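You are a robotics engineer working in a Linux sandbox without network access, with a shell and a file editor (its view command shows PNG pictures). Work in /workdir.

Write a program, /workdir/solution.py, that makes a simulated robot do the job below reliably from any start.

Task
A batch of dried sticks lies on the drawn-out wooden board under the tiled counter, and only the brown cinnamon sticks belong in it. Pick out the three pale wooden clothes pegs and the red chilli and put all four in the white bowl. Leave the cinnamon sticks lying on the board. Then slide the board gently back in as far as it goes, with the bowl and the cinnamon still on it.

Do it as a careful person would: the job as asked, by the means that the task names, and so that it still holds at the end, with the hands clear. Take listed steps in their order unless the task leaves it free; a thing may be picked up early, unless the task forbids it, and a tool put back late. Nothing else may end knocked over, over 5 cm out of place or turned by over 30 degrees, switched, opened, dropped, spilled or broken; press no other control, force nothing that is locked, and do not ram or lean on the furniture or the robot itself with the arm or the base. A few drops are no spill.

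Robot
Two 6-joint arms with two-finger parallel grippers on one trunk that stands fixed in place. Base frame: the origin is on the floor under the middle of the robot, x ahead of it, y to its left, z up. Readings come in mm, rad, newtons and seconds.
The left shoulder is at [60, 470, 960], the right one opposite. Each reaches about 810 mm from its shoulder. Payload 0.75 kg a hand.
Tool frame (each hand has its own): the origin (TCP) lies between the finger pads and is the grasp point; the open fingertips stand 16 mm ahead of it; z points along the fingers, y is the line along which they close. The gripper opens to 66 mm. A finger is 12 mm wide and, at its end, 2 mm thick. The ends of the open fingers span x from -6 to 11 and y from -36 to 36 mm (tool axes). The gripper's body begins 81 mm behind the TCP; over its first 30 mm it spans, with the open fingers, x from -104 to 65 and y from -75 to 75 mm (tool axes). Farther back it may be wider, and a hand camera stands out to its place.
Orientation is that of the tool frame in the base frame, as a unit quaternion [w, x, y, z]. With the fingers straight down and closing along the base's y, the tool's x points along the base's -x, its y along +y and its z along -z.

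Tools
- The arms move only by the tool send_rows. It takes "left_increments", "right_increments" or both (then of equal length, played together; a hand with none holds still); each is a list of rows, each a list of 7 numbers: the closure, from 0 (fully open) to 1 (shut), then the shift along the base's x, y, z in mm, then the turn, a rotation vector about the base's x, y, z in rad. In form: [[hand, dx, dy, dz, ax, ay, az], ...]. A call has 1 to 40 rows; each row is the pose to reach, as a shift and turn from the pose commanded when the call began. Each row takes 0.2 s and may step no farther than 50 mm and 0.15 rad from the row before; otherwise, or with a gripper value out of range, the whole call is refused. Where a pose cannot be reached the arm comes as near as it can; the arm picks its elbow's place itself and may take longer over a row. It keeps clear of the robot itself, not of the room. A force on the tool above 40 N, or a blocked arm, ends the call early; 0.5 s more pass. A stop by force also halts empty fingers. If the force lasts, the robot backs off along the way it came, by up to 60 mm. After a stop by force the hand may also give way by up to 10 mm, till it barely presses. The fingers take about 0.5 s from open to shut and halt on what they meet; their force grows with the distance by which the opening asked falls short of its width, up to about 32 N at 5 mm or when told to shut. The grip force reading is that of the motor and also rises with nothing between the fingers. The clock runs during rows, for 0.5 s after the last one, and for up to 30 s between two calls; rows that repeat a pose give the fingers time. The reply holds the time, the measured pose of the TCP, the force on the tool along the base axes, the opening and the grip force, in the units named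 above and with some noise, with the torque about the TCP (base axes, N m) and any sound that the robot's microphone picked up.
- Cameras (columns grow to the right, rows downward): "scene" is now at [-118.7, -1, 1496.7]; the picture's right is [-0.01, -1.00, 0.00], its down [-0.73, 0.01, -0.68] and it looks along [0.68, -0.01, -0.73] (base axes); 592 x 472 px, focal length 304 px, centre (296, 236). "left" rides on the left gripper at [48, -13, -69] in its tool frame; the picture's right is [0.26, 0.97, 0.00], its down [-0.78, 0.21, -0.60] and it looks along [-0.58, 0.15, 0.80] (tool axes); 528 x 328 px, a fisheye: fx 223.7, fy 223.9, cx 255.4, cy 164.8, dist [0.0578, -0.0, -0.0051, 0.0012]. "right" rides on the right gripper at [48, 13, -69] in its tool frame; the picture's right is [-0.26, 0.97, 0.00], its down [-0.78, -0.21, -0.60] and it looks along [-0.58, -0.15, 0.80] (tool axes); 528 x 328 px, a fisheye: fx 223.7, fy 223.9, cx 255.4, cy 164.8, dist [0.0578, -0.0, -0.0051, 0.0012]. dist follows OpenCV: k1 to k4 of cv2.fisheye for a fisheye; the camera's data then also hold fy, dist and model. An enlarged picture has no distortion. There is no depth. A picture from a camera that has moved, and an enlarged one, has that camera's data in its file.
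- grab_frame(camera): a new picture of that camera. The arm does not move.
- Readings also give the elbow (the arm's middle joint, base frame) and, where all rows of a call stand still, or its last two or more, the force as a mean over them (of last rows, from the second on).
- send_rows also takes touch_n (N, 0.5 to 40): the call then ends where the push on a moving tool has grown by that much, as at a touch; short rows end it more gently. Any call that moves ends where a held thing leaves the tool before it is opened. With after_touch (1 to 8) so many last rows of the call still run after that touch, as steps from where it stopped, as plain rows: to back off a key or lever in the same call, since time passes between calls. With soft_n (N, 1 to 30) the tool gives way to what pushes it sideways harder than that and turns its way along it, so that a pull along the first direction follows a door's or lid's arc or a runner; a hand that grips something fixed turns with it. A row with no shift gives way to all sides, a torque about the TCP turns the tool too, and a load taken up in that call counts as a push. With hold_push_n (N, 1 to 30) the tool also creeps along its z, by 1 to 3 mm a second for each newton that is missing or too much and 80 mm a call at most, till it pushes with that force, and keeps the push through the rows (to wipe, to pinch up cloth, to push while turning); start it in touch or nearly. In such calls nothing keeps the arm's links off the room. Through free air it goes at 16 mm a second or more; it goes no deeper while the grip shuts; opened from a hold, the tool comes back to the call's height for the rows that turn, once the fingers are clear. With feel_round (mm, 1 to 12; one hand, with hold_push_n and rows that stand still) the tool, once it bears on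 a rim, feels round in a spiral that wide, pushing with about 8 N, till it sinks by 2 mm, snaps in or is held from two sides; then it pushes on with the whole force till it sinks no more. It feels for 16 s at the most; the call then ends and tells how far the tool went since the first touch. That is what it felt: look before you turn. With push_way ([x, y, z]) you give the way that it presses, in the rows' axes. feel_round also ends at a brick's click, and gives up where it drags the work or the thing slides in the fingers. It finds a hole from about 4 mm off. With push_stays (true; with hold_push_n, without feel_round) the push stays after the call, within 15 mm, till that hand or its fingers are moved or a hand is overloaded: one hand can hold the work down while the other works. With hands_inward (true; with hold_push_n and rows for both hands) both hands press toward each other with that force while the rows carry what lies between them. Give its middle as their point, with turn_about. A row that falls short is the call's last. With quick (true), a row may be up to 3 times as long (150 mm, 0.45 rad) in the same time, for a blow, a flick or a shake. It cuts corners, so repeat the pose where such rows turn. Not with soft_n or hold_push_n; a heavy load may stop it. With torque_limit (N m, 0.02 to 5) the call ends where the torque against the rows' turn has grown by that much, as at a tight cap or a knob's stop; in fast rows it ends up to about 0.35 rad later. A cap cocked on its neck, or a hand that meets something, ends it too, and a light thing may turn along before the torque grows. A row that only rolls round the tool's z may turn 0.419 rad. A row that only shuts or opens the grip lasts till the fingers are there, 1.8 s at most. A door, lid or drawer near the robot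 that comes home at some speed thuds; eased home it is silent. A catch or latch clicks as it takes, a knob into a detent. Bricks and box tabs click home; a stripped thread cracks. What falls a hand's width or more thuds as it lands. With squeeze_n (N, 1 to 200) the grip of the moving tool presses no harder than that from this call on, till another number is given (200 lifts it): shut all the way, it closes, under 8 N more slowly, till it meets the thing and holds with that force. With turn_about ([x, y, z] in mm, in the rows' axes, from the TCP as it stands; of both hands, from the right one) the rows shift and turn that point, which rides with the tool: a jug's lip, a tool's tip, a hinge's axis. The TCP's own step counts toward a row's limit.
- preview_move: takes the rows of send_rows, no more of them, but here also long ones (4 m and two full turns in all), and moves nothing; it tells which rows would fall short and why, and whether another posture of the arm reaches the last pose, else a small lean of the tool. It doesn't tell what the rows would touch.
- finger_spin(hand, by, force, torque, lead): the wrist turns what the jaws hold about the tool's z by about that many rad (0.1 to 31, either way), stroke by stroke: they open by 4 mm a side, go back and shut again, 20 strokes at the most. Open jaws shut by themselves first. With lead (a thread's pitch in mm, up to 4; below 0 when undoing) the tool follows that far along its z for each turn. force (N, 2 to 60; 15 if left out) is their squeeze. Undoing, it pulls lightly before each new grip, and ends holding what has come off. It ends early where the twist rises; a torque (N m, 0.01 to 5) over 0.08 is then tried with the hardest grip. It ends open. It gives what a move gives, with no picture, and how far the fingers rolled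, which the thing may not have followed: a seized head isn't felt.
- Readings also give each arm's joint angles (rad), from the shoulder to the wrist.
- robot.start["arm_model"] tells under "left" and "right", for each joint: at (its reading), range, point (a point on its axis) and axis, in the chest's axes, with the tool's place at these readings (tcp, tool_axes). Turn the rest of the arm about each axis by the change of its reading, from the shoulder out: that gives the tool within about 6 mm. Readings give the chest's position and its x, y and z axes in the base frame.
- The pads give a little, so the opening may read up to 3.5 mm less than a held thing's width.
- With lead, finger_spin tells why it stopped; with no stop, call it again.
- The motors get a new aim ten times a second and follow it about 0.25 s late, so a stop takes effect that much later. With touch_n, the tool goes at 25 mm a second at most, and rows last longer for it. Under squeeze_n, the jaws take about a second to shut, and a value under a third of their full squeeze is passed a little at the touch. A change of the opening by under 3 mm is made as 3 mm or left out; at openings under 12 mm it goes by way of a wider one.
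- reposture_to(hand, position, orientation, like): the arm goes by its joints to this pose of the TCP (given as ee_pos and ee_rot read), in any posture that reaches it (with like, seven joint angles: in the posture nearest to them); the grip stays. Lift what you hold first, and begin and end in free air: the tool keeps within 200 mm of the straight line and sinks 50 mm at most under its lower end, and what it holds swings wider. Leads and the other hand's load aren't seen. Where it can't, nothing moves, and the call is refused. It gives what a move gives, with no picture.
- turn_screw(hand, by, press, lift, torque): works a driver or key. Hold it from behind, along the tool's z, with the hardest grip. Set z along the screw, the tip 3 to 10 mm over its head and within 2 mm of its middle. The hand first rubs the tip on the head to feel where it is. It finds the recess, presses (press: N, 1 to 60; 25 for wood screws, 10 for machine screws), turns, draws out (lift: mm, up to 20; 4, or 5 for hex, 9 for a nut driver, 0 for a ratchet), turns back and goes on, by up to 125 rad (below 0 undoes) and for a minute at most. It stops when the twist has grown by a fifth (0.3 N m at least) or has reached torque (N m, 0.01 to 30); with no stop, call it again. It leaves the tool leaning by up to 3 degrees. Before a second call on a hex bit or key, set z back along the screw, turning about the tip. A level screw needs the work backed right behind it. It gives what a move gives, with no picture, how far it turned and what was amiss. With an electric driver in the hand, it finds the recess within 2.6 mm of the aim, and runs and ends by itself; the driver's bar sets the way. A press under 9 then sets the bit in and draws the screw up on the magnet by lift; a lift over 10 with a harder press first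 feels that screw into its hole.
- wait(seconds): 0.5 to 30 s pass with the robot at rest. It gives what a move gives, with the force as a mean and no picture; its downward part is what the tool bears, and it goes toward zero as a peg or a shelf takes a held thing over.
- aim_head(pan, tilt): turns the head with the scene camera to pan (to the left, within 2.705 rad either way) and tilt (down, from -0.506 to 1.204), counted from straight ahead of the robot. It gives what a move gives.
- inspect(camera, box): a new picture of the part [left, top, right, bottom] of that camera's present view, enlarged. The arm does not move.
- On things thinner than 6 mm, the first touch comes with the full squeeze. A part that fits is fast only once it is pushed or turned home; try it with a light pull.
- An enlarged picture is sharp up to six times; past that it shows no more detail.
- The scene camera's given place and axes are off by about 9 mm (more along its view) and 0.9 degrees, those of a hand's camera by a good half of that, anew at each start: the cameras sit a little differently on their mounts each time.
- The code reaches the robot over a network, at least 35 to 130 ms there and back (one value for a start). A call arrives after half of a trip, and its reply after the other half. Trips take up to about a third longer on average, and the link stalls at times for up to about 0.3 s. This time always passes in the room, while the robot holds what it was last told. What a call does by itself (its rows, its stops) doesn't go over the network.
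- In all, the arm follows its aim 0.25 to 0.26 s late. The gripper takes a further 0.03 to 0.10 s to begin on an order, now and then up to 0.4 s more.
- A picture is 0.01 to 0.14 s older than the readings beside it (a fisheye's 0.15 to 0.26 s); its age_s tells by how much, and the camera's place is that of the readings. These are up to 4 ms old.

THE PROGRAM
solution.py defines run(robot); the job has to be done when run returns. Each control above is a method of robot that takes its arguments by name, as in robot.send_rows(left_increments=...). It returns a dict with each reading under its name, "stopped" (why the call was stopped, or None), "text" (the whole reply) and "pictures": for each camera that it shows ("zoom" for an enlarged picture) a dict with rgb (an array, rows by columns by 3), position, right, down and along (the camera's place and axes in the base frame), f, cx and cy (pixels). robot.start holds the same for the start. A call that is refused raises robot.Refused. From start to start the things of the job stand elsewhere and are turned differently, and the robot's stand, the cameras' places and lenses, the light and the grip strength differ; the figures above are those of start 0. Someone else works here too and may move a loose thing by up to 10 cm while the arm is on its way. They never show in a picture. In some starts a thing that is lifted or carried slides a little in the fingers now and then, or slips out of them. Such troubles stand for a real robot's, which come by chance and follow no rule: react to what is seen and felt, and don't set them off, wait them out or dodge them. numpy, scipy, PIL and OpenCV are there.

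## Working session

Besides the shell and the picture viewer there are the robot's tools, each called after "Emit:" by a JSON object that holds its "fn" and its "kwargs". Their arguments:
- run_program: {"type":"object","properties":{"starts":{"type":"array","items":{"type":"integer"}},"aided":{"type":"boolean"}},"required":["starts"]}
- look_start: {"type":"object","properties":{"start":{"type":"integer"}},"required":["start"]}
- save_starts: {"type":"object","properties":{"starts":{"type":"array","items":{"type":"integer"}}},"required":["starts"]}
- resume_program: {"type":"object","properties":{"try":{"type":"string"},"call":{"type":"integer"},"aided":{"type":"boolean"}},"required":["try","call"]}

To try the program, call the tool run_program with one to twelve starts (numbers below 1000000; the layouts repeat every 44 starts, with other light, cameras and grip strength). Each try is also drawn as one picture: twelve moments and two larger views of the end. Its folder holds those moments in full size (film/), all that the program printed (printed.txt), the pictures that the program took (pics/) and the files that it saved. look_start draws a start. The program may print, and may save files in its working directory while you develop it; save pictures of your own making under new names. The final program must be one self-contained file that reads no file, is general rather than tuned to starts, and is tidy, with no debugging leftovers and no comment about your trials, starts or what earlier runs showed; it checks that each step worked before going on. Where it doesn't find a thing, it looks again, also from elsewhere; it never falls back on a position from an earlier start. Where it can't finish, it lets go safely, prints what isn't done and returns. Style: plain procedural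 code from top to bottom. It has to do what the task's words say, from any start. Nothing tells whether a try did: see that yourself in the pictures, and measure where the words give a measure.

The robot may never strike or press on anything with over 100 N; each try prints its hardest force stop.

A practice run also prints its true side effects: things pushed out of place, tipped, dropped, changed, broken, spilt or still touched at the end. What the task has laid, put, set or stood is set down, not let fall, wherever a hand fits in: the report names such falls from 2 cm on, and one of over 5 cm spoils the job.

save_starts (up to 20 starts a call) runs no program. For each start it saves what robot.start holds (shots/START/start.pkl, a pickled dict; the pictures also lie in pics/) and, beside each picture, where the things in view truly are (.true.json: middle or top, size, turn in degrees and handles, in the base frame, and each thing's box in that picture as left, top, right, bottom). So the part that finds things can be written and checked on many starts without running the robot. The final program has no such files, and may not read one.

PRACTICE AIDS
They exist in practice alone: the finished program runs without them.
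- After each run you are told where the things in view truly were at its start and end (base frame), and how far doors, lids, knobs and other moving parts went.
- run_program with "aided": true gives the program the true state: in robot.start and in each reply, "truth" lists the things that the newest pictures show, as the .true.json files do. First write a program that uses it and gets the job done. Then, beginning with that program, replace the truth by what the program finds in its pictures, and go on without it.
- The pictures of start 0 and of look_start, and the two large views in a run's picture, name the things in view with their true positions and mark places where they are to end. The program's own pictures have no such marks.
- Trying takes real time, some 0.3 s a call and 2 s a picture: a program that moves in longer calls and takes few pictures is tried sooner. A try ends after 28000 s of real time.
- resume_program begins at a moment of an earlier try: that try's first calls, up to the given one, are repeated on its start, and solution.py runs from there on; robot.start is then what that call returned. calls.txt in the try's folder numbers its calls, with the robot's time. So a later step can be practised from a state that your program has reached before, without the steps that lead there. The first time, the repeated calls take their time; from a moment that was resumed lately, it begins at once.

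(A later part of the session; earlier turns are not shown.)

```bash
cd /workdir; cat dev/parts/p2_vision.py; ls runs | tail -30
```

```text
# ---------------------------------------------------------------- pictures

def project(picture, points):
    """Pixels at which the points appear; far outside for points behind the camera."""
    offset = points - picture["position"]
    x, y, z = offset @ picture["right"], offset @ picture["down"], offset @ picture["along"]
    if picture.get("model") == "fisheye":
        radius = np.hypot(x, y) + 1e-9
        angle = np.minimum(np.arctan2(radius, z), 1.5)
        scale = angle * np.polyval([*picture["dist"][::-1], 1.0], angle ** 2) / radius
    else:
        scale = 1.0 / np.maximum(z, 1.0)
    return np.stack([picture["cx"] + picture["f"] * x * scale,
                     picture["cy"] + picture.get("fy", picture["f"]) * y * scale], -1)


def sample(image, pixels):
    """The image's values at a two-dimensional array of pixels, zero outside of it."""
    pixels = np.clip(pixels, -9, 9999).astype(np.float32)
    return cv2.remap(image.astype(np.float32), pixels[..., 0], pixels[..., 1], cv2.INTER_LINEAR)


def top_view(picture, middle, half, height, step):
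    """The picture as seen on a level square: its points, log colours and which are in sight."""
    ticks = np.arange(-half, half + step / 2, step)
    x, y = np.meshgrid(middle[0] + ticks, middle[1] + ticks)
    points = np.stack([x, y, np.full_like(x, height)], -1)
    pixels = project(picture, points)
    clear = picture.get("clear", np.ones(picture["rgb"].shape[:2]))
    return points, np.log(sample(picture["rgb"], pixels) + 4.0), sample(clear, pixels) > 0.99


def cast(picture, points, height):
    """Where the points seem to lie on the level plane at this height."""
    eye = picture["position"]
    return eye + (points - eye) * ((eye[2] - height) / np.maximum(eye[2] - points[..., 2], 1.0))[..., None]


def fill_hull(shape, pixels):
    mask = np.zeros(shape, np.uint8)
    corners = np.round(np.clip(pixels, -4000, 4000) * 16).astype(np.int32)
    cv2.fillConvexPoly(mask, cv2.convexHull(corners.reshape(-1, 2)), 1, shift=4)
    return mask > 0


def grow(mask, pixels):
    """The mask widened by so many pixels, or narrowed where that number is negative."""
    disc = cv2.getStructuringElement(cv2.MORPH_ELLIPSE, (2 * abs(pixels) + 1,) * 2)
    return (cv2.dilate if pixels > 0 else cv2.erode)(mask.astype(np.uint8), disc) > 0


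def match(image, weights):
    """The weighted sum of the image round each of its points."""
    return cv2.filter2D(image.astype(np.float32), -1, weights, borderType=cv2.BORDER_CONSTANT)


def peak(score, points):
    """The place of the highest score, refined between the grid's points, and that score."""
    row, column = np.unravel_index(score.argmax(), score.shape)
    near = np.s_[max(row - 2, 0):row + 3, max(column - 2, 0):column + 3]
    weight = np.maximum(score[near] - 0.85 * abs(score[row, column]), 0.0) + 1e-9
    return np.tensordot(weight, points[near], 2) / weight.sum(), score[row, column]


def log_colour(picture):
    return np.log(cv2.GaussianBlur(picture["rgb"].astype(np.float32), (0, 0), 0.8) + 4.0)


def climb(contrast, x, widths):
    """Improve the numbers x for the highest contrast(x, width), with ever narrower edges."""
    for width in widths:
        simplex = np.vstack([x, x + 0.55 * width * np.eye(len(x))])
        x = minimize(lambda x: -contrast(x, width), x, method="Nelder-Mead",
                     options={"initial_simplex": simplex, "xatol": 0.2, "fatol": 1e-4}).x
    return x


# ---------------------------------------------------------------- the board

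def board_axes(board):
    """The direction in which the board slides in, and the one across it to the left."""
    return unit(board["heading"]), unit(board["heading"] + np.pi / 2)


def on_board(board, points):
    """How far behind the board's front and how far to the left of its middle the points lie."""
    inward, left = board_axes(board)
    return (points - board["front"]) @ inward, (points - board["front"]) @ left


def inside_edge(board, points):
    """How far the points lie inside the board's outline."""
    depth, side = on_board(board, points)
    ahead = np.maximum(BOARD_NOSE - depth, 0.0) / BOARD_NOSE
    across = np.abs(side) / BOARD_HALF_WIDTH + 1e-9
    radius = np.hypot(ahead, across)
    return (1.0 - radius) * radius / np.hypot(ahead / BOARD_NOSE, across / BOARD_HALF_WIDTH)


def board_outline(board, eye):
    """Points round the free part of the board as the eye sees it, and their outward normals."""
    inward, left = board_axes(board)
    angle = np.linspace(-np.pi / 2, np.pi / 2, 61)
    straight = np.linspace(BOARD_NOSE, BOARD_NOSE + 150.0, 12)
    depth = np.r_[straight, BOARD_NOSE * (1 - np.cos(angle)), straight]
    angle = np.r_[np.full(12, -np.pi / 2), angle, np.full(12, np.pi / 2)]
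    points = board["front"] + np.outer(depth, inward) + np.outer(BOARD_HALF_WIDTH * np.sin(angle), left)
    normals = np.outer(-np.cos(angle) / BOARD_NOSE, inward) + np.outer(np.sin(angle) / BOARD_HALF_WIDTH, left)
    normals /= norm(normals)[:, None]
    facing = ((eye - points) * normals).sum(1) > 0
    return points - np.outer(facing, BOARD_THICKNESS * UP), normals


def woodness(picture):
    """How strongly each pixel has the board's warm yellow, from 0 to 1."""
    red, green, blue = np.moveaxis(cv2.GaussianBlur(picture["rgb"].astype(np.float32), (0, 0), 0.8), -1, 0)
    yellow = np.maximum(np.minimum(green - blue, 0.7 * (red - blue)), 0.0)
    return np.minimum(yellow / max(np.percentile(yellow, 95), 1.0), 1.0)


def edge_contrast(picture, wood, points, normals, width):
    """For each point, how much more wood there is just inside it than just outside."""
    offsets = np.array([-1.0, -0.4, 0.4, 1.0])[:, None, None] * width * normals
    values = sample(wood, project(picture, points + offsets))
    return values[:2].mean(0) - values[2:].mean(0)


def spot_board(picture):
    """Search for the board's shape wherever both arms could reach its front. Gives a rough pose."""
    step = 10.0
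    points, _, _ = top_view(picture, (500.0, 0.0), 1000.0, BOARD_TOP, step)
    wood = sample(woodness(picture), project(picture, points)) ** 2
    reach = np.max([norm(level(points - shoulder)) for shoulder in SHOULDER.values()], 0)
    x, y = np.meshgrid(*[np.arange(-660.0, 661.0, step)] * 2)
    around = np.stack([x, y, np.zeros_like(x)], -1)
    found = []
    for heading in np.radians(np.arange(-72, 73, 8)):
        trial = {"front": np.zeros(3), "heading": heading}
        inside, depth = inside_edge(trial, around), on_board(trial, around)[0]
        top = (inside > 0) & (depth < 420)
        beyond = (inside > -60) & (depth < 580) & ((inside < -10) | (depth > 520))
        score = match(wood, top / top.sum() - beyond / beyond.sum())
        front, fit = peak(np.where(reach < 850, score, -1.0), points)
        found.append({"front": front, "heading": heading, "fit": fit})
    return max(found, key=lambda board: board["fit"])


def lowered(picture, distance):
    """The picture with its camera taken to be so much lower than it says."""
    return dict(picture, position=picture["position"] - distance * UP)


def fit_board(picture, rough):
    """Fit the board's outline, the rail over it, and how much lower the camera is than it says."""
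    wood, colour = woodness(picture), log_colour(picture)
    warmth = np.minimum(colour[..., 0] - colour[..., 2], 1.0)

    def pose(x):
        sag = 2.0 * x[4]
        front = np.array([x[0], x[1], BOARD_TOP]) + sag * level(picture["along"]) / picture["along"][2]
        return {"front": front, "heading": x[2] / 300.0, "counter": x[3], "sag": sag}

    def contrast(x, width):
        board = pose(x)
        view = lowered(picture, board["sag"])
        inward, left = board_axes(board)
        rail = level(board["front"]) + board["counter"] * inward + RAIL_BOTTOM * UP + np.outer(np.arange(-270, 271, 20), left)
        return (edge_contrast(view, wood, *board_outline(board, view["position"]), width).mean()
                + 0.5 * edge_contrast(view, warmth, rail, np.tile(inward, (len(rail), 1)), width).mean())

    fits = []
    for low in (-10.0, 0.0, 10.0):
        x = max(([*rough["front"][:2], 300.0 * rough["heading"], depth, low] for depth in range(380, 560, 5)),
                key=lambda x: contrast(x, 30.0))
        x = climb(contrast, np.array(x), (30.0, 15.0, 8.0, 4.0))
        fits.append(dict(pose(x), fit=contrast(x, 6.0)))
    return max(fits, key=lambda board: board["fit"])


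# ---------------------------------------------------------------- the bowl

def bowl_points(middle):
    rings = BOWL_PROFILE[:, :1, None] * unit(np.linspace(0, 2 * np.pi, 48, endpoint=False))
    return level(middle) + rings + BOWL_PROFILE[:, 1:, None] * UP


def find_bowl(picture, board, guess, radius):
    """Match the bowl's white silhouette within this radius of the guess. Gives the middle of its rim and the fit."""
    step, guess = 2.0, level(guess) + RIM_HEIGHT * UP
    for half in (radius, 20.0):
        points, colour, seen = top_view(picture, guess, half + 150.0, RIM_HEIGHT, step)
        if seen.sum() < 500:
            return guess, 0.0
        blue = colour[..., 2] - colour[..., 0]
        wood, china = np.percentile(blue[seen], [20, 97])
        white = np.clip((blue - wood) / max(china - wood, 0.5) * 4.0 - 2.2, -1.0, 1.0) * seen
        outline = (cast(picture, bowl_points(guess), RIM_HEIGHT) - guess)[..., :2] / step + 75
        body, mouth = fill_hull((151, 151), outline), fill_hull((151, 151), outline[-1])
        inner, outer = mouth & ~grow(mouth, -4), grow(mouth, 4) & ~body
        shape = 0.4 * inner / inner.sum() - 0.4 * outer / outer.sum() + 0.2 * mouth / mouth.sum()
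        possible = (inside_edge(board, points) > -10.0) & (on_board(board, points)[0] < board["counter"] - 40.0)
        guess, fit = peak(np.where(possible & (norm(level(points - guess)) < half), match(white, shape), -1.0), points)
    return guess, fit


def fit_rim(picture, guess):
    """Fit the bowl's rim with its height and tilt left free. Gives its middle, its upward normal and the fit."""
    around = unit(np.linspace(0, 2 * np.pi, 120, endpoint=False))
    inside = project(picture, guess + np.array([0.65, 0.85])[:, None, None] * RIM_RADIUS * around)
    seen = sample(picture["clear"], inside) > 0.99
    if seen.sum() < 40:
        return guess, UP, 0.0
    colour, white = log_colour(picture), 1.0
    for value, spread in ((colour[..., 2] - colour[..., 0], 0.23), (colour[..., 2], 0.35)):
        white = white * np.clip(2.0 + (value - np.percentile(sample(value, inside)[seen], 70)) / spread, 0.0, 1.0)

    def contrast(x, width):
        rim = project(picture, x[:3] + RIM_RADIUS * around + np.outer(around[:, :2] @ x[3:], UP))
        outward = (np.roll(rim, 1, 0) - np.roll(rim, -1, 0))[:, ::-1] * (1.0, -1.0)
        pixels = rim + np.array([-1.0, -0.4, 0.4, 1.0])[:, None, None] * 1.5 * width * outward / norm(outward)[:, None]
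        values, clear = sample(white, pixels), sample(picture["clear"], pixels).min(0) > 0.99
        unlikely = ((x[2] - RIM_HEIGHT) / 70.0) ** 2 + (norm(x[3:]) / 30.0) ** 2
        return (values[:2].mean(0) - values[2:].mean(0))[clear].sum() / (clear.sum() + 20.0) - unlikely

    x = climb(contrast, np.r_[guess, 0.0, 0.0], (12.0, 6.0, 2.5))
    return x[:3], np.r_[-x[3:] / RIM_RADIUS, 1.0], contrast(x, 3.0)


# ---------------------------------------------------------------- pegs, chilli and cinnamon

def from_thing(thing, points):
    """Distance of the points from the thing's surface."""
    offset, axis = points - thing["at"], unit(thing["yaw"])
    half = (LENGTH[thing["kind"]] - THICKNESS) / 2
    return norm(offset - np.clip(offset @ axis, -half, half)[..., None] * axis) - THICKNESS / 2


def bar(kind, yaw, offsets, step):
    """Weights that take the mean over a thing lying at this yaw, less the mean round about it."""
    along, across = np.abs(offsets @ unit(yaw)), np.abs(offsets @ unit(yaw + np.pi / 2))

    def box(margin):
        return (np.clip((LENGTH[kind] / 2 + margin - along) / step + 0.5, 0.0, 1.0)
                * np.clip((THICKNESS / 2 + margin - across) / step + 0.5, 0.0, 1.0))

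    body, around = box(0.0), box(9.0) - box(1.0)
    return (body / body.sum() - around / around.sum()).astype(np.float32)


def evidence(colour, seen, step):
    """For each kind of thing, how clearly each point's colour differs from the board's in that way."""
    def against_board(value):
        value = np.where(seen, value - np.median(value[seen]), 0.0)
        coarse = np.clip(value * 200 + 128, 0, 255).astype(np.uint8)
        return (value - (cv2.medianBlur(coarse, 2 * int(24 / step) + 1) - 128.0) / 200) * seen

    def closed(value, gap):
        disc = cv2.getStructuringElement(cv2.MORPH_ELLIPSE, (2 * int(gap / 2 / step) + 1,) * 2)
        return cv2.morphologyEx(np.clip(value, 0.0, 1.0), cv2.MORPH_CLOSE, disc)

    red, green, blue = np.moveaxis(colour, -1, 0)
    pale, lit = against_board(green - red), against_board(green) > -0.35
    # Glare makes the board pale too, but it leaves its hue as it is.
    yellow = against_board((np.exp(green) - np.exp(blue)) / np.maximum(np.exp(red) - np.exp(blue), 15.0))
    ruddy = against_board(0.7 * red + 0.3 * blue - green)
    scarlet = closed((ruddy - 0.25) / 0.15, 8.0)
    return {"peg": closed(np.minimum(pale / 0.1, yellow / 0.04) * lit, 6.0),
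            "chilli": scarlet,
            "cinnamon": np.clip((ruddy - 0.05) / 0.1, 0.0, 1.0) * ~grow(scarlet > 0.9, int(3 / step))}


def find_bars(kind, proof, points, doubt, step, most, unseen=None):
    """The best places for things of one kind, given the doubt about each place, each with its fit from 0 to 1.

    With `unseen`, a thing may run on into that part of the view.
    """
    yaws = np.radians(np.arange(0, 180, 6))
    x, y = np.meshgrid(*[np.arange(-round(57 / step), round(57 / step) + 1) * step] * 2)
    shapes = [bar(kind, yaw, np.stack([x, y, np.zeros_like(x)], -1), step) for yaw in yaws]
    scores = np.array([match(proof, shape) for shape in shapes])
    if unseen is not None:
        scores += [0.5 * match(unseen, np.maximum(shape, 0.0)) for shape in shapes]
    score, found = scores.max(0) - doubt, []
    for _ in range(most):
        at, by_yaw = peak(score, points)[0], scores.reshape(len(yaws), -1)[:, score.argmax()]
        weight = np.maximum(by_yaw - 0.8 * abs(by_yaw.max()), 0.0) + 1e-9
        thing = {"kind": kind, "at": at, "yaw": np.angle(weight @ np.exp(2j * yaws)) / 2}
        found.append(dict(thing, fit=float((bar(kind, thing["yaw"], points - at, step) * proof).sum())))
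        distance = from_thing(thing, points)
        proof = proof * (distance > 3.0)
        score[distance < 8.0] = -1.0
    return sorted(found, key=lambda thing: -thing["fit"])


def board_view(picture, world, middle, half, step, margin):
    """A top view at the things' height. Only the bare board counts as seen, not the bowl or what is beyond the edge."""
    points, colour, seen = top_view(picture, middle, half, BOARD_TOP + THICKNESS / 2, step)
    below = cast(picture, points, BOARD_TOP)
    bowl = fill_hull(seen.shape, (cast(picture, bowl_points(world["bowl"]), points[0, 0, 2]) - points[0, 0])[..., :2] / step)
    seen &= (inside_edge(world, below) > margin) & (on_board(world, below)[0] < world["counter"] + 15.0)
    return points, colour, seen & ~grow(bowl, int(margin / step))


def find_things(picture, world, margin):
    """Everything that may be lying on the board, looking no nearer than the margin to its edge and the bowl."""
    step = 1.5
    points, colour, seen = board_view(picture, world, world["front"] + 230.0 * board_axes(world)[0], 390.0, step, margin)
    if seen.sum() < 2000:
        return []
    proofs, doubt = evidence(colour, seen, step), 1.0 * (inside_edge(world, points) < 0)
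    return [thing for kind in LENGTH for thing in find_bars(kind, proofs[kind], points, doubt, step, 6)
            if thing["fit"] > FAINT * SURE_FIT[kind]]


def find_again(picture, world, thing, radius):
    """The best place for this thing, starting within the radius of where it was taken to be."""
    step, found = 1.0, thing
    for reach in (radius, 25.0):
        # The board's edge and the bowl are off by as much as the thing is, and may have masked a part of it.
        miss = found["at"] - thing["at"]
        shifted = dict(world, front=world["front"] + miss, bowl=world["bowl"] + miss)
        points, colour, seen = board_view(picture, shifted, found["at"], reach + 80.0, step, 2.0)
        if seen.sum() < 2000:
            return dict(thing, fit=0.0)
        proof, distance = evidence(colour, seen, step)[thing["kind"]], norm(points - found["at"])
        doubt = np.maximum(distance - 22.0, 0.0) / 100.0 + (distance > reach)
        found = find_bars(thing["kind"], proof, points, doubt, step, 1, unseen=~seen)[0]
    return found


def judge_sag(picture, world, peg):
    """How much lower the fingertips hang than they read, judged by how large a peg appears from well over it."""
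    sags = np.arange(-18.0, 37.0, 9.0)
    fits = np.array([find_again(lowered(picture, sag), world, peg, 45.0)["fit"] for sag in sags])
    weight = np.maximum(fits - fits.max() + 0.05, 0.0)
    # Most of it comes from a drooping wrist, which tells twice as much at that distance as at the fingertips.
    return 0.5 * np.average(sags, weights=weight)


030_start89
030_start97
031_start178
031_start185
031_start186
031_start188
031_start195
031_start197
031_start198
031_start208
031_start212
031_start216
032_start185
032_start188
032_start197
032_start215
032_start216
032_start229
032_start232
032_start241
032_start260
032_start273
033_start185
033_start188
033_start216
033_start229
033_start232
033_start273
033_start317
033_start361
```

```bash
cd /workdir; cat dev/lv.sh dev/lb.sh; cat runs/033_start232/printed.txt; grep -n "^[<>] \(choose\|pick\|close_in\|rake\|draw_bowl\|hook_bowl\|put_in\|lay_on\)" runs/033_start232/log.txt | cut -c1-330 | head -70
```

```text
#!/bin/bash
# lv.sh RUNDIR FROM TO [truth pattern] : log between two call numbers
awk -v a=$2 -v b=$3 '{ if (match($0,/^   #[0-9]+ /)) n=substr($0,5,RLENGTH-5)+0 } n>=a && n<=b {print}' $1/log.txt | grep -v "^< find_things\|^< survey\|^< measure\|^< settle\|^> settle\|^< fit_rim\|^< find_bowl\|grab_frame\|inspect" | sed -e 's/stops so far.*//' -e 's/  */ /g' | awk '/TRUTH/{ if ($0==last) next; last=$0 } {print}' | cut -c1-${W:-230}
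#!/bin/bash
# bowl draws of a run
python3 - "$1" <<'PY'
import re,sys
last=None
for l in open(sys.argv[1]+'/log.txt'):
    m=re.search(r'TRUTH.*bowl\[(\d+), (-?\d+), (\d+)\](\S+)',l)
    if m: x,y=int(m[1]),int(m[2]); cur=f"true u{(x+y)*.7071:.0f} v{(y-x)*.7071:.0f} {m[4]}"
    if l.startswith('< survey'):
        m=re.search(r'front=\[\s*(\S+)\s+(\S+).*counter=(\S+) slid=(\S+).*bowl=\[\s*(\S+)\s+(\S+).*bowl_place=\[(.*?)\]',l)
        if m:
            fx,fy,bx,by=map(float,(m[1],m[2],m[5],m[6])); sv=f"seen u{(bx-fx+by-fy)*.7071:.0f} v{(by-fy-bx+fx)*.7071:.0f} place[{m[7]}] counter {m[3]} slid {m[4]}"
    if l.startswith('< plan_draw'): print(cur,'|',sv,'|',l.strip())
    if l.startswith('< plan_hook') and 'inf' not in l: print('      ',re.sub(r'position=\[.*?\] ','',l.strip()))
    if l.startswith('< sight_bowl None'): print('       sight None')
PY
#12 close_in None
#132 look_behind_bowl [{kind=peg at=[666.6 -66.3 806. ] yaw=-1.50 fit=0.54 tried=[]}]
#145 pick None
#154 look_behind_bowl [{kind=peg at=[677.1  -8.3 806. ] yaw=1.53 fit=0.67 tried=[]}]
Not done: a peg lies where no hand can take it, so the board stays out.
calls 179 clock 294.8 real 961
15:< choose [4.06, {kind=chilli at=[537.8  56.2 806. ] yaw=0.59 fit=0.67 tried=[]}, {hand=left position=[528.3  52.3 815.5] rotation=(22, 40, 0) opening=46.00 offset=0.00 cost=0.52}, True]
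16:> close_in [{kind=chilli at=[537.8  56.2 806. ] yaw=0.59 fit=0.67 tried=[]}, {hand=left position=[528.3  52.3 815.5] rotation=(22, 40, 0) opening=46.00 offset=0.00 cost=0.52}]
33:< close_in None
42:< choose [6.38, {kind=chilli at=[556.9  -0.1 806. ] yaw=0.63 fit=0.70 tried=[]}, {hand=left position=[545.6  -0.4 814.8] rotation=(1, 45, 0) opening=46.00 offset=0.00 cost=3.06}, True]
43:> close_in [{kind=chilli at=[556.9  -0.1 806. ] yaw=0.63 fit=0.70 tried=[]}, {hand=left position=[545.6  -0.4 814.8] rotation=(1, 45, 0) opening=46.00 offset=0.00 cost=3.06}]
60:< close_in {hand=left position=[555.2  -2.3 814.8] rotation=(-1, 45, 0) opening=46.00 offset=0.00 cost=3.58}
61:> pick [{kind=chilli at=[566.5  -2.4 806. ] yaw=0.60 fit=0.70 tried=[]}, {hand=left position=[555.2  -2.3 814.8] rotation=(-1, 45, 0) opening=46.00 offset=0.00 cost=3.58}]
75:< pick {kind=chilli middle=[-1.8 -0.  14.2] axis=[-0.7  0.   0.7] ends=[[ 18.3  -0.   -5.3]
77:> put_in_bowl [left, {kind=chilli middle=[-1.8 -0.  14.2] axis=[-0.7  0.   0.7] ends=[[ 18.3  -0.   -5.3]
111:< put_in_bowl True
119:< choose [12.06, {kind=peg at=[588.5 219.2 806. ] yaw=-0.79 fit=0.81 tried=[]}, {hand=left position=[584.6 223.1 816.7] rotation=(-45, 20, 0) opening=46.00 offset=0.00 cost=0.01}, True]
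120:> close_in [{kind=peg at=[588.5 219.2 806. ] yaw=-0.79 fit=0.81 tried=[]}, {hand=left position=[584.6 223.1 816.7] rotation=(-45, 20, 0) opening=46.00 offset=0.00 cost=0.01}]
138:< close_in {hand=left position=[595.2 211.6 816.7] rotation=(-47, 20, 0) opening=46.00 offset=0.00 cost=0.03}
139:> pick [{kind=peg at=[599.  207.6 806. ] yaw=-0.81 fit=0.81 tried=[]}, {hand=left position=[595.2 211.6 816.7] rotation=(-47, 20, 0) opening=46.00 offset=0.00 cost=0.03}]
151:< pick {kind=peg middle=[-1.5  0.  12.1] axis=[-0.9 -0.   0.4] ends=[[ 34.9   0.   -1.9]
153:> put_in_bowl [left, {kind=peg middle=[-1.5  0.  12.1] axis=[-0.9 -0.   0.4] ends=[[ 34.9   0.   -1.9]
187:< put_in_bowl True
195:< choose [12.04, {kind=peg at=[631.8 250.7 806. ] yaw=-0.77 fit=0.71 tried=[]}, {hand=left position=[624.2 255.5 816.1] rotation=(-32, 34, 0) opening=46.00 offset=0.00 cost=0.62}, True]
196:> close_in [{kind=peg at=[631.8 250.7 806. ] yaw=-0.77 fit=0.71 tried=[]}, {hand=left position=[624.2 255.5 816.1] rotation=(-32, 34, 0) opening=46.00 offset=0.00 cost=0.62}]
214:< close_in {hand=left position=[622.5 258.6 816.1] rotation=(-33, 34, 0) opening=46.00 offset=0.00 cost=0.65}
215:> pick [{kind=peg at=[630.  253.8 806. ] yaw=-0.78 fit=0.71 tried=[]}, {hand=left position=[622.5 258.6 816.1] rotation=(-33, 34, 0) opening=46.00 offset=0.00 cost=0.65}]
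227:< pick {kind=peg middle=[-1.8  0.  13.4] axis=[-0.8 -0.   0.6] ends=[[ 30.4   0.   -8.7]
229:> put_in_bowl [left, {kind=peg middle=[-1.8  0.  13.4] axis=[-0.8 -0.   0.6] ends=[[ 30.4   0.   -8.7]
265:< put_in_bowl True
274:< choose [24.97, {kind=peg at=[679.3 -65.4 806. ] yaw=-1.47 fit=0.71 tried=[]}, {hand=right position=[683.8 -84.4 813.8] rotation=(48, 52, 0) opening=46.00 offset=21.60 rake=[-37.4 -41.7  -0. ] cost=2.97}, False]
275:> draw_bowl []
279:> hook_bowl [{hand=left position=[636.7  66.9 848.7] rotation=(-76, 42, 14) shift=[-141.1 -137.4   -0. ] cost=2.18}]
322:< hook_bowl True
331:< draw_bowl True
348:< choose [21.21, {kind=peg at=[666.6 -66.3 806. ] yaw=-1.50 fit=0.54 tried=[]}, {hand=right position=[ 664.8 -110.4  813.8] rotation=(70, 52, 0) opening=46.00 offset=-32.40 cost=10.94}, True]
349:> close_in [{kind=peg at=[666.6 -66.3 806. ] yaw=-1.50 fit=0.54 tried=[]}, {hand=right position=[ 664.8 -110.4  813.8] rotation=(70, 52, 0) opening=46.00 offset=-32.40 cost=10.94}]
367:< close_in {hand=right position=[ 662.5 -109.3  813.8] rotation=(69, 52, 0) opening=46.00 offset=-32.40 cost=9.63}
368:> pick [{kind=peg at=[664.9 -65.1 806. ] yaw=-1.51 fit=0.54 tried=[]}, {hand=right position=[ 662.5 -109.3  813.8] rotation=(69, 52, 0) opening=46.00 offset=-32.40 cost=9.63}]
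379:< pick None
399:< choose [inf, {kind=peg at=[677.1  -8.3 806. ] yaw=1.53 fit=0.67 tried=[]}, {hand=left position=[668.8  32.4 816.9] rotation=(-47, 52, 8) opening=46.00 offset=-32.40 cost=inf}, True]
400:> draw_bowl []
404:> hook_bowl [{hand=right position=[508.  -66.6 852.6] rotation=(-61, 7, 14) shift=[-80.  -77.9  -0. ] cost=1.51}]
443:< hook_bowl True
452:< draw_bowl True
459:< choose [inf, {kind=peg at=[687.1  -1.3 806. ] yaw=1.56 fit=0.68 tried=[]}, {hand=left position=[686.8 -29.6 816.7] rotation=(89, -15, 0) opening=46.00 offset=-32.40 cost=inf}, True]
460:> draw_bowl []
462:< draw_bowl False
469:< choose [inf, {kind=peg at=[686.9  -1.4 806. ] yaw=1.54 fit=0.70 tried=[{hand=left position=[686.8 -29.6 816.7] rotation=(89, -15, 0) opening=46.00 offset=-32.40 cost=inf}]}, {hand=left position=[686.2 -29.6 816.7] rotation=(88, -15, 0) opening=46.00 offset=-32.40 cost=inf}, True]
470:> draw_bowl []
472:< draw_bowl False
479:< choose [inf, {kind=peg at=[686.5  -1.4 806. ] yaw=1.52 fit=0.69 tried=[{hand=left position=[686.8 -29.6 816.7] rotation=(89, -15, 0) opening=46.00 offset=-32.40 cost=inf}, {hand=left position=[686.2 -29.6 816.7] rotation=(88, -15, 0) opening=46.00 offset=-32.40 cost=inf}]}, {hand=left position=[685.  -29.6 816.7] rotation=
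480:> draw_bowl []
482:< draw_bowl False
489:< choose [inf, {kind=peg at=[686.9  -1.4 806. ] yaw=1.55 fit=0.70 tried=[{hand=left position=[686.8 -29.6 816.7] rotation=(89, -15, 0) opening=46.00 offset=-32.40 cost=inf}, {hand=left position=[686.2 -29.6 816.7] rotation=(88, -15, 0) opening=46.00 offset=-32.40 cost=inf}, {hand=left position=[685.  -29.6 816.7] rotation=(8
490:> draw_bowl []
492:< draw_bowl False
```

```bash
cd /workdir; for r in runs/0[23]*_start{12,56,100,144,188,232}; do [ -f $r/log.txt ] || continue; echo == $r; grep "^< \(choose\|pick\|close_in\|rake\|hook_bowl\|lay_on\)" $r/log.txt | grep -A4 "choose.*at=\[6[5-9].* -[5-7]" | cut -c1-230 | head -12; done 2>&1 | head -120; W=200 dev/lv.sh runs/033_start232 132 147
```

```text
== runs/024_start56
< choose [27.73, {kind=peg at=[676.9 -66.6 806. ] yaw=-1.50 fit=0.64 tried=[]}, {hand=right position=[670.6 -86.3 817.9] rotation=(59, 45, -8) opening=46.00 offset=-10.80 cost=5.73}, False]
< hook_bowl True
< choose [57.39, {kind=peg at=[679.8 -90.7 806. ] yaw=-1.43 fit=0.33 tried=[]}, {hand=right position=[ 674.8 -110.8  817.9] rotation=(63, 45, -8) opening=46.00 offset=-10.80 cost=5.39}, False]
< hook_bowl True
< hook_bowl True
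< choose [20.15, {kind=peg at=[677.8 -65.5 806. ] yaw=-1.50 fit=0.49 tried=[]}, {hand=right position=[672.9 -97.9 813.8] rotation=(59, 52, 0) opening=46.00 offset=-21.60 cost=10.00}, True]
< close_in {hand=right position=[ 654.9 -101.9  817.9] rotation=(73, 45, -8) opening=46.00 offset=-21.60 cost=5.28}
< pick {kind=peg middle=[-17.   -0.3  29.5] axis=[-0.7  0.   0.7] ends=[[ 10.6  -0.3   1.9]
== runs/025_start56
< choose [19.79, {kind=peg at=[662.  -71.8 806. ] yaw=-1.50 fit=0.68 tried=[]}, {hand=right position=[ 659.2 -105.2  813.8] rotation=(70, 52, 0) opening=34.00 offset=-21.60 cost=8.65}, True]
< close_in {hand=right position=[656.7 -96.8 813.8] rotation=(72, 52, 0) opening=46.00 offset=-21.60 cost=10.02}
< pick {kind=peg middle=[-15.    0.   31.7] axis=[-0.6 -0.   0.8] ends=[[  9.1   0.    1. ]
< choose [46.79, {kind=peg at=[618.6  56.3 806. ] yaw=-0.62 fit=0.37 tried=[]}, {hand=left position=[597.2  79.5 814.8] rotation=(-71, 45, 0) opening=46.00 offset=-21.60 cost=5.35}, True]
< close_in None
== runs/028_start100
< choose [28.64, {kind=peg at=[673.6 -67.4 806. ] yaw=-1.40 fit=0.78 tried=[]}, {hand=right position=[669.2 -87.6 817.9] rotation=(65, 45, -8) opening=46.00 offset=-10.80 cost=6.64}, False]
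< hook_bowl True
< choose [17.16, {kind=peg at=[658.9 -76.1 806. ] yaw=-1.44 fit=0.63 tried=[]}, {hand=right position=[ 656.5 -107.6  814.8] rotation=(62, 45, 0) opening=46.00 offset=-21.60 cost=7.01}, True]
< close_in {hand=right position=[ 663.4 -103.   814.8] rotation=(63, 45, 0) opening=46.00 offset=-21.60 cost=7.99}
< pick {kind=peg middle=[-17.    0.   29.6] axis=[-0.7  0.   0.7] ends=[[ 10.5   0.    1.9]
< hook_bowl True
== runs/029_start144
< choose [29.39, {kind=peg at=[679.3 -70.9 806. ] yaw=-1.41 fit=0.78 tried=[]}, {hand=right position=[674.5 -90.8 814.8] rotation=(54, 45, 0) opening=46.00 offset=-10.80 cost=7.39}, False]
< hook_bowl True
< choose [42.90, {kind=peg at=[651.4  52.6 806. ] yaw=-1.35 fit=0.36 tried=[]}, {hand=left position=[644.3  73.4 814.8] rotation=(-65, 45, 0) opening=46.00 offset=-10.80 cost=2.18}, True]
< close_in None
< choose [49.20, {kind=peg at=[660.7 -73.5 806. ] yaw=-1.47 fit=0.32 tried=[]}, {hand=right position=[ 658.8 -107.   813.8] rotation=(72, 52, 0) opening=46.00 offset=-21.60 cost=9.02}, True]
< close_in {hand=right position=[665.9 -92.4 813.8] rotation=(61, 52, 0) opening=46.00 offset=-32.40 cost=10.60}
< pick {kind=peg middle=[-21.5   0.   40.3] axis=[-0.6 -0.   0.8] ends=[[  2.4   0.    9.5]
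< hook_bowl True
== runs/031_start188
< choose [16.11, {kind=peg at=[664.2 -74.7 806. ] yaw=-1.50 fit=0.77 tried=[]}, {hand=right position=[ 659.7 -105.9  814.8] rotation=(59, 45, 0) opening=46.00 offset=-21.60 cost=5.96}, True]
< close_in {hand=right position=[664.7 -78.  813.8] rotation=(60, 52, 0) opening=46.00 offset=-10.80 cost=7.27}
< pick {kind=peg middle=[-8.3  0.  23.2] axis=[-0.6  0.   0.8] ends=[[ 15.8   0.   -7.5]
< hook_bowl True
== runs/032_start188
< choose [16.07, {kind=peg at=[663.8 -76.7 806. ] yaw=-1.50 fit=0.81 tried=[]}, {hand=right position=[ 659.5 -108.   814.8] rotation=(59, 45, 0) opening=46.00 offset=-21.60 cost=5.92}, True]
< close_in {hand=right position=[679.7 -83.1 813.8] rotation=(46, 52, 0) opening=34.00 offset=-28.80 rake=[-45.5 -30.9  -0. ] cost=6.76}
< rake None
< hook_bowl True
< choose [16.32, {kind=peg at=[ 602.5 -104.5  806. ] yaw=1.53 fit=0.77 tried=[]}, {hand=right position=[ 601.1 -138.7  813.8] rotation=(88, 52, 0) opening=34.00 offset=-21.60 cost=6.17}, True]
== runs/033_start188
< choose [18.45, {kind=peg at=[665.4 -76.4 806. ] yaw=-1.50 fit=0.70 tried=[]}, {hand=right position=[ 662.5 -109.8  813.8] rotation=(70, 52, 0) opening=46.00 offset=-21.60 cost=8.30}, True]
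< close_in {hand=right position=[672.7 -84.8 813.8] rotation=(60, 52, 0) opening=46.00 offset=-32.40 cost=11.66}
< pick {kind=peg middle=[-21.2   0.   40.6] axis=[-0.6  0.   0.8] ends=[[  2.4   0.    9.5]
< hook_bowl True
== runs/032_start232
< choose [25.19, {kind=peg at=[678.9 -66.  806. ] yaw=-1.44 fit=0.72 tried=[]}, {hand=right position=[678.1 -89.8 814.8] rotation=(33, 45, 0) opening=34.00 offset=-21.60 rake=[-46.1 -30.1  -0. ] cost=3.19}, False]
< hook_bowl True
< choose [21.87, {kind=peg at=[666.2 -64.8 806. ] yaw=-1.48 fit=0.57 tried=[]}, {hand=right position=[ 663.5 -108.5  816.9] rotation=(71, 52, -8) opening=46.00 offset=-32.40 cost=11.60}, True]
< close_in {hand=right position=[ 659.5 -111.9  813.8] rotation=(70, 52, 0) opening=46.00 offset=-32.40 cost=9.08}
< pick None
< choose [50.21, {kind=peg at=[678.8 -55.  806. ] yaw=1.15 fit=0.50 tried=[]}, {hand=right position=[655.4 -97.  813.8] rotation=(46, 52, 0) opening=34.00 offset=-36.00 rake=[-45.7 -30.6  -0. ] cost=9.94}, True]
< close_in {hand=right position=[653.7 -91.3 813.8] rotation=(46, 52, 0) opening=34.00 offset=-36.00 rake=[-45.4 -31.   -0. ] cost=9.38}
< rake None
< choose [19.02, {kind=peg at=[678.8 -57.1 806. ] yaw=1.17 fit=0.73 tried=[{hand=right position=[655.4 -97.  813.8] rotation=(46, 52, 0) opening=34.00 offset=-36.00 rake=[-45.7 -30.6  -0. ] cost=9.94}]}, {hand=right position=[661.
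< close_in {hand=right position=[658.6 -93.  813.8] rotation=(46, 52, 0) opening=34.00 offset=-36.00 rake=[-45.5 -30.9  -0. ] cost=8.46}
< rake None
< choose [23.12, {kind=peg at=[679.1 -55.6 806. ] yaw=1.16 fit=0.71 tried=[{hand=right position=[655.4 -97.  813.8] rotation=(46, 52, 0) opening=34.00 offset=-36.00 rake=[-45.7 -30.6  -0. ] cost=9.94}, {hand=right position=[661.8 
== runs/033_start232
< choose [24.97, {kind=peg at=[679.3 -65.4 806. ] yaw=-1.47 fit=0.71 tried=[]}, {hand=right position=[683.8 -84.4 813.8] rotation=(48, 52, 0) opening=46.00 offset=21.60 rake=[-37.4 -41.7  -0. ] cost=2.97}, False]
< hook_bowl True
< choose [21.21, {kind=peg at=[666.6 -66.3 806. ] yaw=-1.50 fit=0.54 tried=[]}, {hand=right position=[ 664.8 -110.4  813.8] rotation=(70, 52, 0) opening=46.00 offset=-32.40 cost=10.94}, True]
< close_in {hand=right position=[ 662.5 -109.3  813.8] rotation=(69, 52, 0) opening=46.00 offset=-32.40 cost=9.63}
< pick None
< choose [inf, {kind=peg at=[677.1  -8.3 806. ] yaw=1.53 fit=0.67 tried=[]}, {hand=left position=[668.8  32.4 816.9] rotation=(-47, 52, 8) opening=46.00 offset=-32.40 cost=inf}, True]
< hook_bowl True
 #132 t217 r n1 d[0. 0. 0.] a[0. 0. 0.] -> [ 255. -436.7 1116.1] F[10.6 2.2 6.9] op66.1 g0.1 
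< look_behind_bowl [{kind=peg at=[666.6 -66.3 806. ] yaw=-1.50 fit=0.54 tried=[]}]
< choose [21.21, {kind=peg at=[666.6 -66.3 806. ] yaw=-1.50 fit=0.54 tried=[]}, {hand=right position=[ 664.8 -110.4 813.8] rotation=(70, 52, 0) opening=46.00 offset=-32.40 cost=10.94}, True]
> close_in [{kind=peg at=[666.6 -66.3 806. ] yaw=-1.50 fit=0.54 tried=[]}, {hand=right position=[ 664.8 -110.4 813.8] rotation=(70, 52, 0) opening=46.00 offset=-32.40 cost=10.94}]
 #133 t224 r n19 d[ 372.1 221.5 -197.3] a[ 32.6 -47.8 64.3] -> [ 619.9 -218. 914.4] F[-19.2 -5.2 2.4] op45.8 g0.1 
 TRUTH chilli[567, -29, 810]133.0 bowl[566, -30, 830]-63.0 peg[569, -28, 822]-45.0 peg[565, -26, 833]-46.0T1 peg[670, -64, 805]98.0 board[728, 144, 786]200.0 stick[795, 3, 804]-45.0 stick[830, 38, 804
< judge_sag -5.31
< find_again {kind=peg at=[659.3 -64.2 806. ] yaw=-1.48 fit=0.72}
 #135 t229 r n6 d[ 21.1 58.6 -40.6] a[-0.5 -0.9 1.1] -> [ 640.7 -158.9 872.6] F[-23. -8.1 3. ] op45.8 g0.1 
< find_again {kind=peg at=[662.7 -65.3 806. ] yaw=-1.50 fit=0.67}
 #137 t231 r n5 d[ 14.9 35. -28.8] a[-0.1 0.1 -1.2] -> [ 655.3 -124.7 843.5] F[-26.5 -9.7 4.5] op45.8 g0.1 
< find_again {kind=peg at=[665. -66.2 806. ] yaw=-1.51 fit=0.70}
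< close_in {hand=right position=[ 662.5 -109.3 813.8] rotation=(69, 52, 0) opening=46.00 offset=-32.40 cost=9.63}
> pick [{kind=peg at=[664.9 -65.1 806. ] yaw=-1.51 fit=0.54 tried=[]}, {hand=right position=[ 662.5 -109.3 813.8] rotation=(69, 52, 0) opening=46.00 offset=-32.40 cost=9.63}]
> lower [right, [ 662.5 -109.3 799.8], (69, 52, 0)]
 #139 t234 r n5 d[ 7.2 15.4 -12. ] a[-0.2 -0.2 -0.8] -> [ 663.4 -109.1 830.8] F[-28.2 -11.7 5.5] op45.8 g0.0 
 #140 t235 r n4 d[ -0.9 -0.2 -12. ] a[0.1 0.1 0.2] -> [ 663.3 -109.3 819.2] F[-19.8 -8.2 7.4] op45.8 g0.1 
 #141 t236 r n3 d[-0.8 0. -7.8] a[0.4 0.1 0.3] -> [ 662.8 -107.7 815.2] F[-26.5 -9.8 8.1] op45.8 g0.0 
 #142 t237 r n3 d[-0.3 -1.6 -6.2] a[-0.3 0.3 -0.2] -> [ 662.8 -107.6 815.2] F[-19.9 -7.6 10.4] op46.2 g0.0 
 #143 t238 r n1 d[0. 0. 6.2] a[0. 0. 0.] -> [ 662.8 -107.7 815. ] F[-18.7 -6.6 5. ] op45.8 g0.1 
< lower 15.21
 #144 t242 r n7 d[0. 0. 0.] a[0. 0. 0.] -> [ 662.1 -108.4 813.3] F[-7.2 -2.2 4.8] op0.0 g7.6 
< shut 0.00
 #145 t243 r n3 d[0. 0. 0.] a[0. 0. 0.] -> [ 667.3 -114.5 815.2] F[-0.7 -1.7 4.1] op45.8 g0.2 
< pick None
 #146 t246 r n10 d[-20.5 -12. 118.5] a[0. 0. 0.] -> [ 641.3 -119.6 903.6] F[28.1 11.5 -5.3] op46.2 g0.2 
 #147 t247 r n4 d[-5.2 -3.2 30.6] a[0. 0. 0.] -> [ 637. -123.2 930.9] F[ 5.2 2.7 -7.6] op46.2 g0.1 
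```

```bash
cd /workdir/dev; cat ed.py; cat t_rake.py; ls; cat t_pick.py
```

```text
import re
def sub(f,a,b,n=1):
    f='/workdir/dev/parts/'+f; s=open(f).read(); assert s.count(a)==n,(f,a,s.count(a)); open(f,'w').write(s.replace(a,b))
def subfn(f,name,new):
    f='/workdir/dev/parts/'+f; s=open(f).read(); m=re.search(r'^def '+name+r'\(.*?(?=^def |^# ---|\Z)',s,re.S|re.M); assert m,name
    open(f,'w').write(s[:m.start()]+(new.strip('\n')+'\n\n\n' if new.strip() else '')+s[m.end():])
H,A,V,P,J='p0_head.py','p1_arm.py','p2_vision.py','p3_plan.py','p4_job.py'
exec(open('/workdir/dev/tp.py').read().split("if __name__")[0])
def show(w,t):
    t0=time.time(); G=[plan_grasp(h,w,t) for h in SHOULDER]; g=min(G,key=lambda g:g['cost']); a=ang(g['rotation'])
    return f"{g['hand'][0]}{'RAKE'+str((a[0],a[1],round(g['offset']),round(norm(g['rake'])-RAKE))) if 'rake' in g else ''} {g['cost']:.1f}"
if __name__=='__main__':
  for s in range(44):
    w=true_world(s); w['in_bowl']=['chilli']; [t.update(tried=[]) for t in w['things']]
    u,v=on_board(w,w['bowl'])
    if u>216: w['bowl']=w['bowl']-(u-150)*board_axes(w)[0]
    for t in w['things']:
        if t['kind']=='cinnamon': continue
        out=level(t['at']-SHOULDER['right'])
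        if norm(out)<670 or norm(level(t['at']-SHOULDER['left']))<750: continue
        old=t['at']; o=[]
        for far in (-8,0,12,25):
            t['at']=old+far*out/norm(out); o.append(show(w,t))
        t['at']=old
        if 'RAKE' in ''.join(o) or 'inf' in ''.join(o): print(s,t['kind'],old[:2],round(np.degrees(t['yaw'])),'d',round(norm(out)),'edge',round(inside_edge(w,old)),' | '.join(o),flush=True)
  w=true_world(9); [t.update(tried=[]) for t in w['things']]; w['bowl']=np.array([547.,-19,861]); t=dict(kind='peg',at=np.array([649.,333,806]),yaw=np.radians(-41),tried=[])
  w['things']=[x for x in w['things'] if x['kind']=='cinnamon']+[t]; print('depth',on_board(w,t['at']))
  for d in (-50,-40,-30,-20,-10,0,10):
    t['at']=np.array([649.,333,806])+d*board_axes(w)[0]; print(d,show(w,t))
a.png
build.sh
cal1.py
cal2.py
dbg.py
e1.py
e2.py
e3.py
e4.py
e5.py
e6.py
ed.py
env.py
fr.py
fr2.py
h.pkl
lb.sh
lib0.py
lv.sh
m0.png
m1.png
m2.png
m3.png
mean.npy
mkexp.sh
mm.py
mont.py
moves.py
parts
parts_v1
parts_v2
parts_v3
parts_v4
parts_v5
parts_v6
reach.py
rim.py
s2.py
summ.py
t1.py
t2.py
t3.py
t4.py
t_down.py
t_end.py
t_fb.py
t_h.py
t_h2.py
t_h3.py
t_head.py
t_lift.py
t_lower.py
t_nudge.py
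t_pick.py
t_rake.py
t_rel.py
t_rim.py
t_sag.py
t_seq.py
t_turn.py
t_turn2.py
t_turn3.py
tb.py
tb2.py
tb3.py
tb4.py
tb5.py
tp.py
tp2.py
tv.py
tv10.py
tv11.py
tv12.py
tv13.py
tv14.py
tv15.py
tv2.py
tv3.py
tv4.py
tv5.py
tv6.py
tv7.py
tv8.py
tv9.py
util.py
import re,glob,sys,numpy as np
tot=0;bad=0
for run in sorted(glob.glob('runs/0[23][0-9]_*')):
    if int(run[5:8])<int(sys.argv[1]): continue
    try: L=open(run+'/log.txt').read().split('\n')
    except: continue
    cur=None;tr=None;fa=[];sag=None
    for l in L:
        if 'TRUTH' in l: tr=l
        if l.startswith('> close_in'): fa=[];sag=None
        if l.startswith('< judge_sag'): sag=float(l.split()[-1])
        m=re.match(r'< find_again .*at=\[\s*(\S+)\s+(\S+)',l)
        if m: fa.append(np.array([float(m[1]),float(m[2])]))
        m=re.match(r'> pick \[\{kind=(\w+) at=\[\s*(\S+)\s+(\S+).*?yaw=(\S+).*\{hand=(\w+) position=\[\s*(\S+)\s+(\S+)\s+(\S+?)\s*\] rotation=\((.*?)\) opening=(\S+) offset=(\S+) cost=(\S+?)\}\]$',l)
        if m:
            h,p,r=map(int,m[9].split(',')); skew=(h-np.degrees(float(m[4]))+90)%180-90
            at=np.array([float(m[2]),float(m[3])])
            ts=[np.array([int(a),int(b)]) for a,b in re.findall(m[1]+r'\[(\d+), (-?\d+)',tr)]
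            t=min(ts,key=lambda t:np.hypot(*(t-at))) if ts else at*np.nan
            u=np.array([np.cos(np.radians(h)),np.sin(np.radians(h))])
            cur=dict(kind=m[1],hand=m[5][0],p=p,r=r,skew=round(skew),op=m[10][:2],off=m[11],cost=m[12],true=t,along=[int((f-t)@u) for f in fa]+[int((at-t)@u)],sag=sag)
        if l.startswith('< lower') and cur and 'low' not in cur: cur['low']=round(float(l.split()[-1])-14)
        if l.startswith('< shut') and cur: cur['shut']=l.split()[-1]
        if l.startswith('< pick') and cur:
            ok='None' not in l; tot+=1; bad+=not ok
            if not ok or cur['p']>=45 or abs(cur['skew'])>=30: print(run[5:],'ok ' if ok else 'BAD',' '.join(f"{k}={v}" for k,v in cur.items()))
            cur=None
print(tot,bad)
```

```bash
cd /workdir; python3 dev/t_pick.py 24 | grep "BAD\|^[0-9]* [0-9]*$\|off=-3\|off=3" | cut -c1-200; grep -h "^< shut" runs/03*/log.txt | awk '{printf "%d\n",$3+0.5}' | sort -n | uniq -c
```

```text
024_start98 BAD kind=peg hand=l p=20 r=0 skew=0 op=46 off=0.00 cost=0.00 true=[532 161] along=[-63, -65, -41, -65] sag=None low=2 shut=0.00
027_start89 BAD kind=peg hand=r p=40 r=15 skew=45 op=46 off=10.80 cost=12.76 true=[ 727 -147] along=[-35, -31, -9, -5, -10, -9] sag=None low=-2 shut=0.00
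027_start89 BAD kind=peg hand=r p=52 r=0 skew=-24 op=34 off=-32.40 cost=11.44 true=[593  91] along=[1, -2, -2, -3] sag=None low=2 shut=0.00
027_start89 ok  kind=peg hand=r p=52 r=0 skew=-24 op=34 off=-32.40 cost=11.89 true=[593  91] along=[0, -2, -4, -3] sag=None low=2 shut=11.00
027_start89 BAD kind=peg hand=r p=52 r=15 skew=35 op=46 off=21.60 cost=26.36 true=[ 729 -145] along=[2, 2, 8, 1] sag=None low=2 shut=0.00
027_start89 BAD kind=peg hand=r p=45 r=15 skew=35 op=46 off=21.60 cost=24.35 true=[ 728 -147] along=[0, 1, -12, -15, 0] sag=None low=-2 shut=0.00
028_start109 BAD kind=peg hand=r p=45 r=-8 skew=-34 op=46 off=-10.80 cost=7.12 true=[ 682 -120] along=[41, 31, 14, 20, 31] sag=None low=19 shut=0.00
028_start109 BAD kind=peg hand=r p=45 r=0 skew=-35 op=46 off=0.00 cost=2.85 true=[ 661 -121] along=[33, 28, 25, 27] sag=None low=22 shut=0.00
028_start97 BAD kind=peg hand=r p=52 r=0 skew=-35 op=46 off=-32.40 cost=13.71 true=[718 -93] along=[13, 18, 24, 20, 29, 24] sag=None low=14 shut=0.00
029_start141 ok  kind=peg hand=r p=52 r=0 skew=-35 op=46 off=-32.40 cost=11.67 true=[719 -93] along=[14, 17, 21, 19] sag=None low=5 shut=11.20
029_start144 ok  kind=peg hand=r p=52 r=0 skew=-35 op=46 off=-32.40 cost=10.60 true=[670 -64] along=[9, 10, 11, 12] sag=None low=0 shut=11.00
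029_start153 BAD kind=peg hand=r p=45 r=-8 skew=-35 op=46 off=-21.60 cost=6.54 true=[ 682 -120] along=[46, 31, 27, 27, 28] sag=None low=19 shut=0.00
029_start153 BAD kind=peg hand=r p=45 r=-8 skew=-35 op=46 off=-10.80 cost=5.11 true=[ 675 -123] along=[47, 27, 23, 24] sag=None low=19 shut=0.00
029_start153 BAD kind=peg hand=r p=45 r=0 skew=-35 op=46 off=-10.80 cost=3.30 true=[ 666 -126] along=[50, 19, 33, 28, 25] sag=None low=22 shut=0.00
030_start133 BAD kind=peg hand=r p=40 r=8 skew=45 op=46 off=21.60 cost=11.03 true=[ 706 -169] along=[-5, -3, -3, -3] sag=1.26 low=-1 shut=0.00
030_start172 ok  kind=peg hand=r p=52 r=0 skew=24 op=46 off=-32.40 cost=9.83 true=[ 713 -136] along=[38, 49, 76, 48] sag=6.81 low=12 shut=11.00
031_start185 BAD kind=peg hand=r p=52 r=0 skew=-35 op=46 off=-32.40 cost=11.38 true=[719 -93] along=[10, 9, 12, 23, 15] sag=2.86 low=5 shut=0.00
032_start232 BAD kind=peg hand=r p=52 r=0 skew=-24 op=46 off=-32.40 cost=9.08 true=[670 -64] along=[-3, -6, -6, -6] sag=-3.84 low=1 shut=0.00
033_start188 ok  kind=peg hand=r p=52 r=0 skew=-35 op=46 off=-32.40 cost=11.66 true=[670 -64] along=[16, 17, 22, 23, 22] sag=-3.11 low=0 shut=11.20
033_start232 BAD kind=peg hand=r p=52 r=0 skew=-24 op=46 off=-32.40 cost=9.63 true=[670 -64] along=[-4, -3, -3, -2] sag=-5.31 low=1 shut=0.00
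410 15
      4 0
    132 11
     19 12
```

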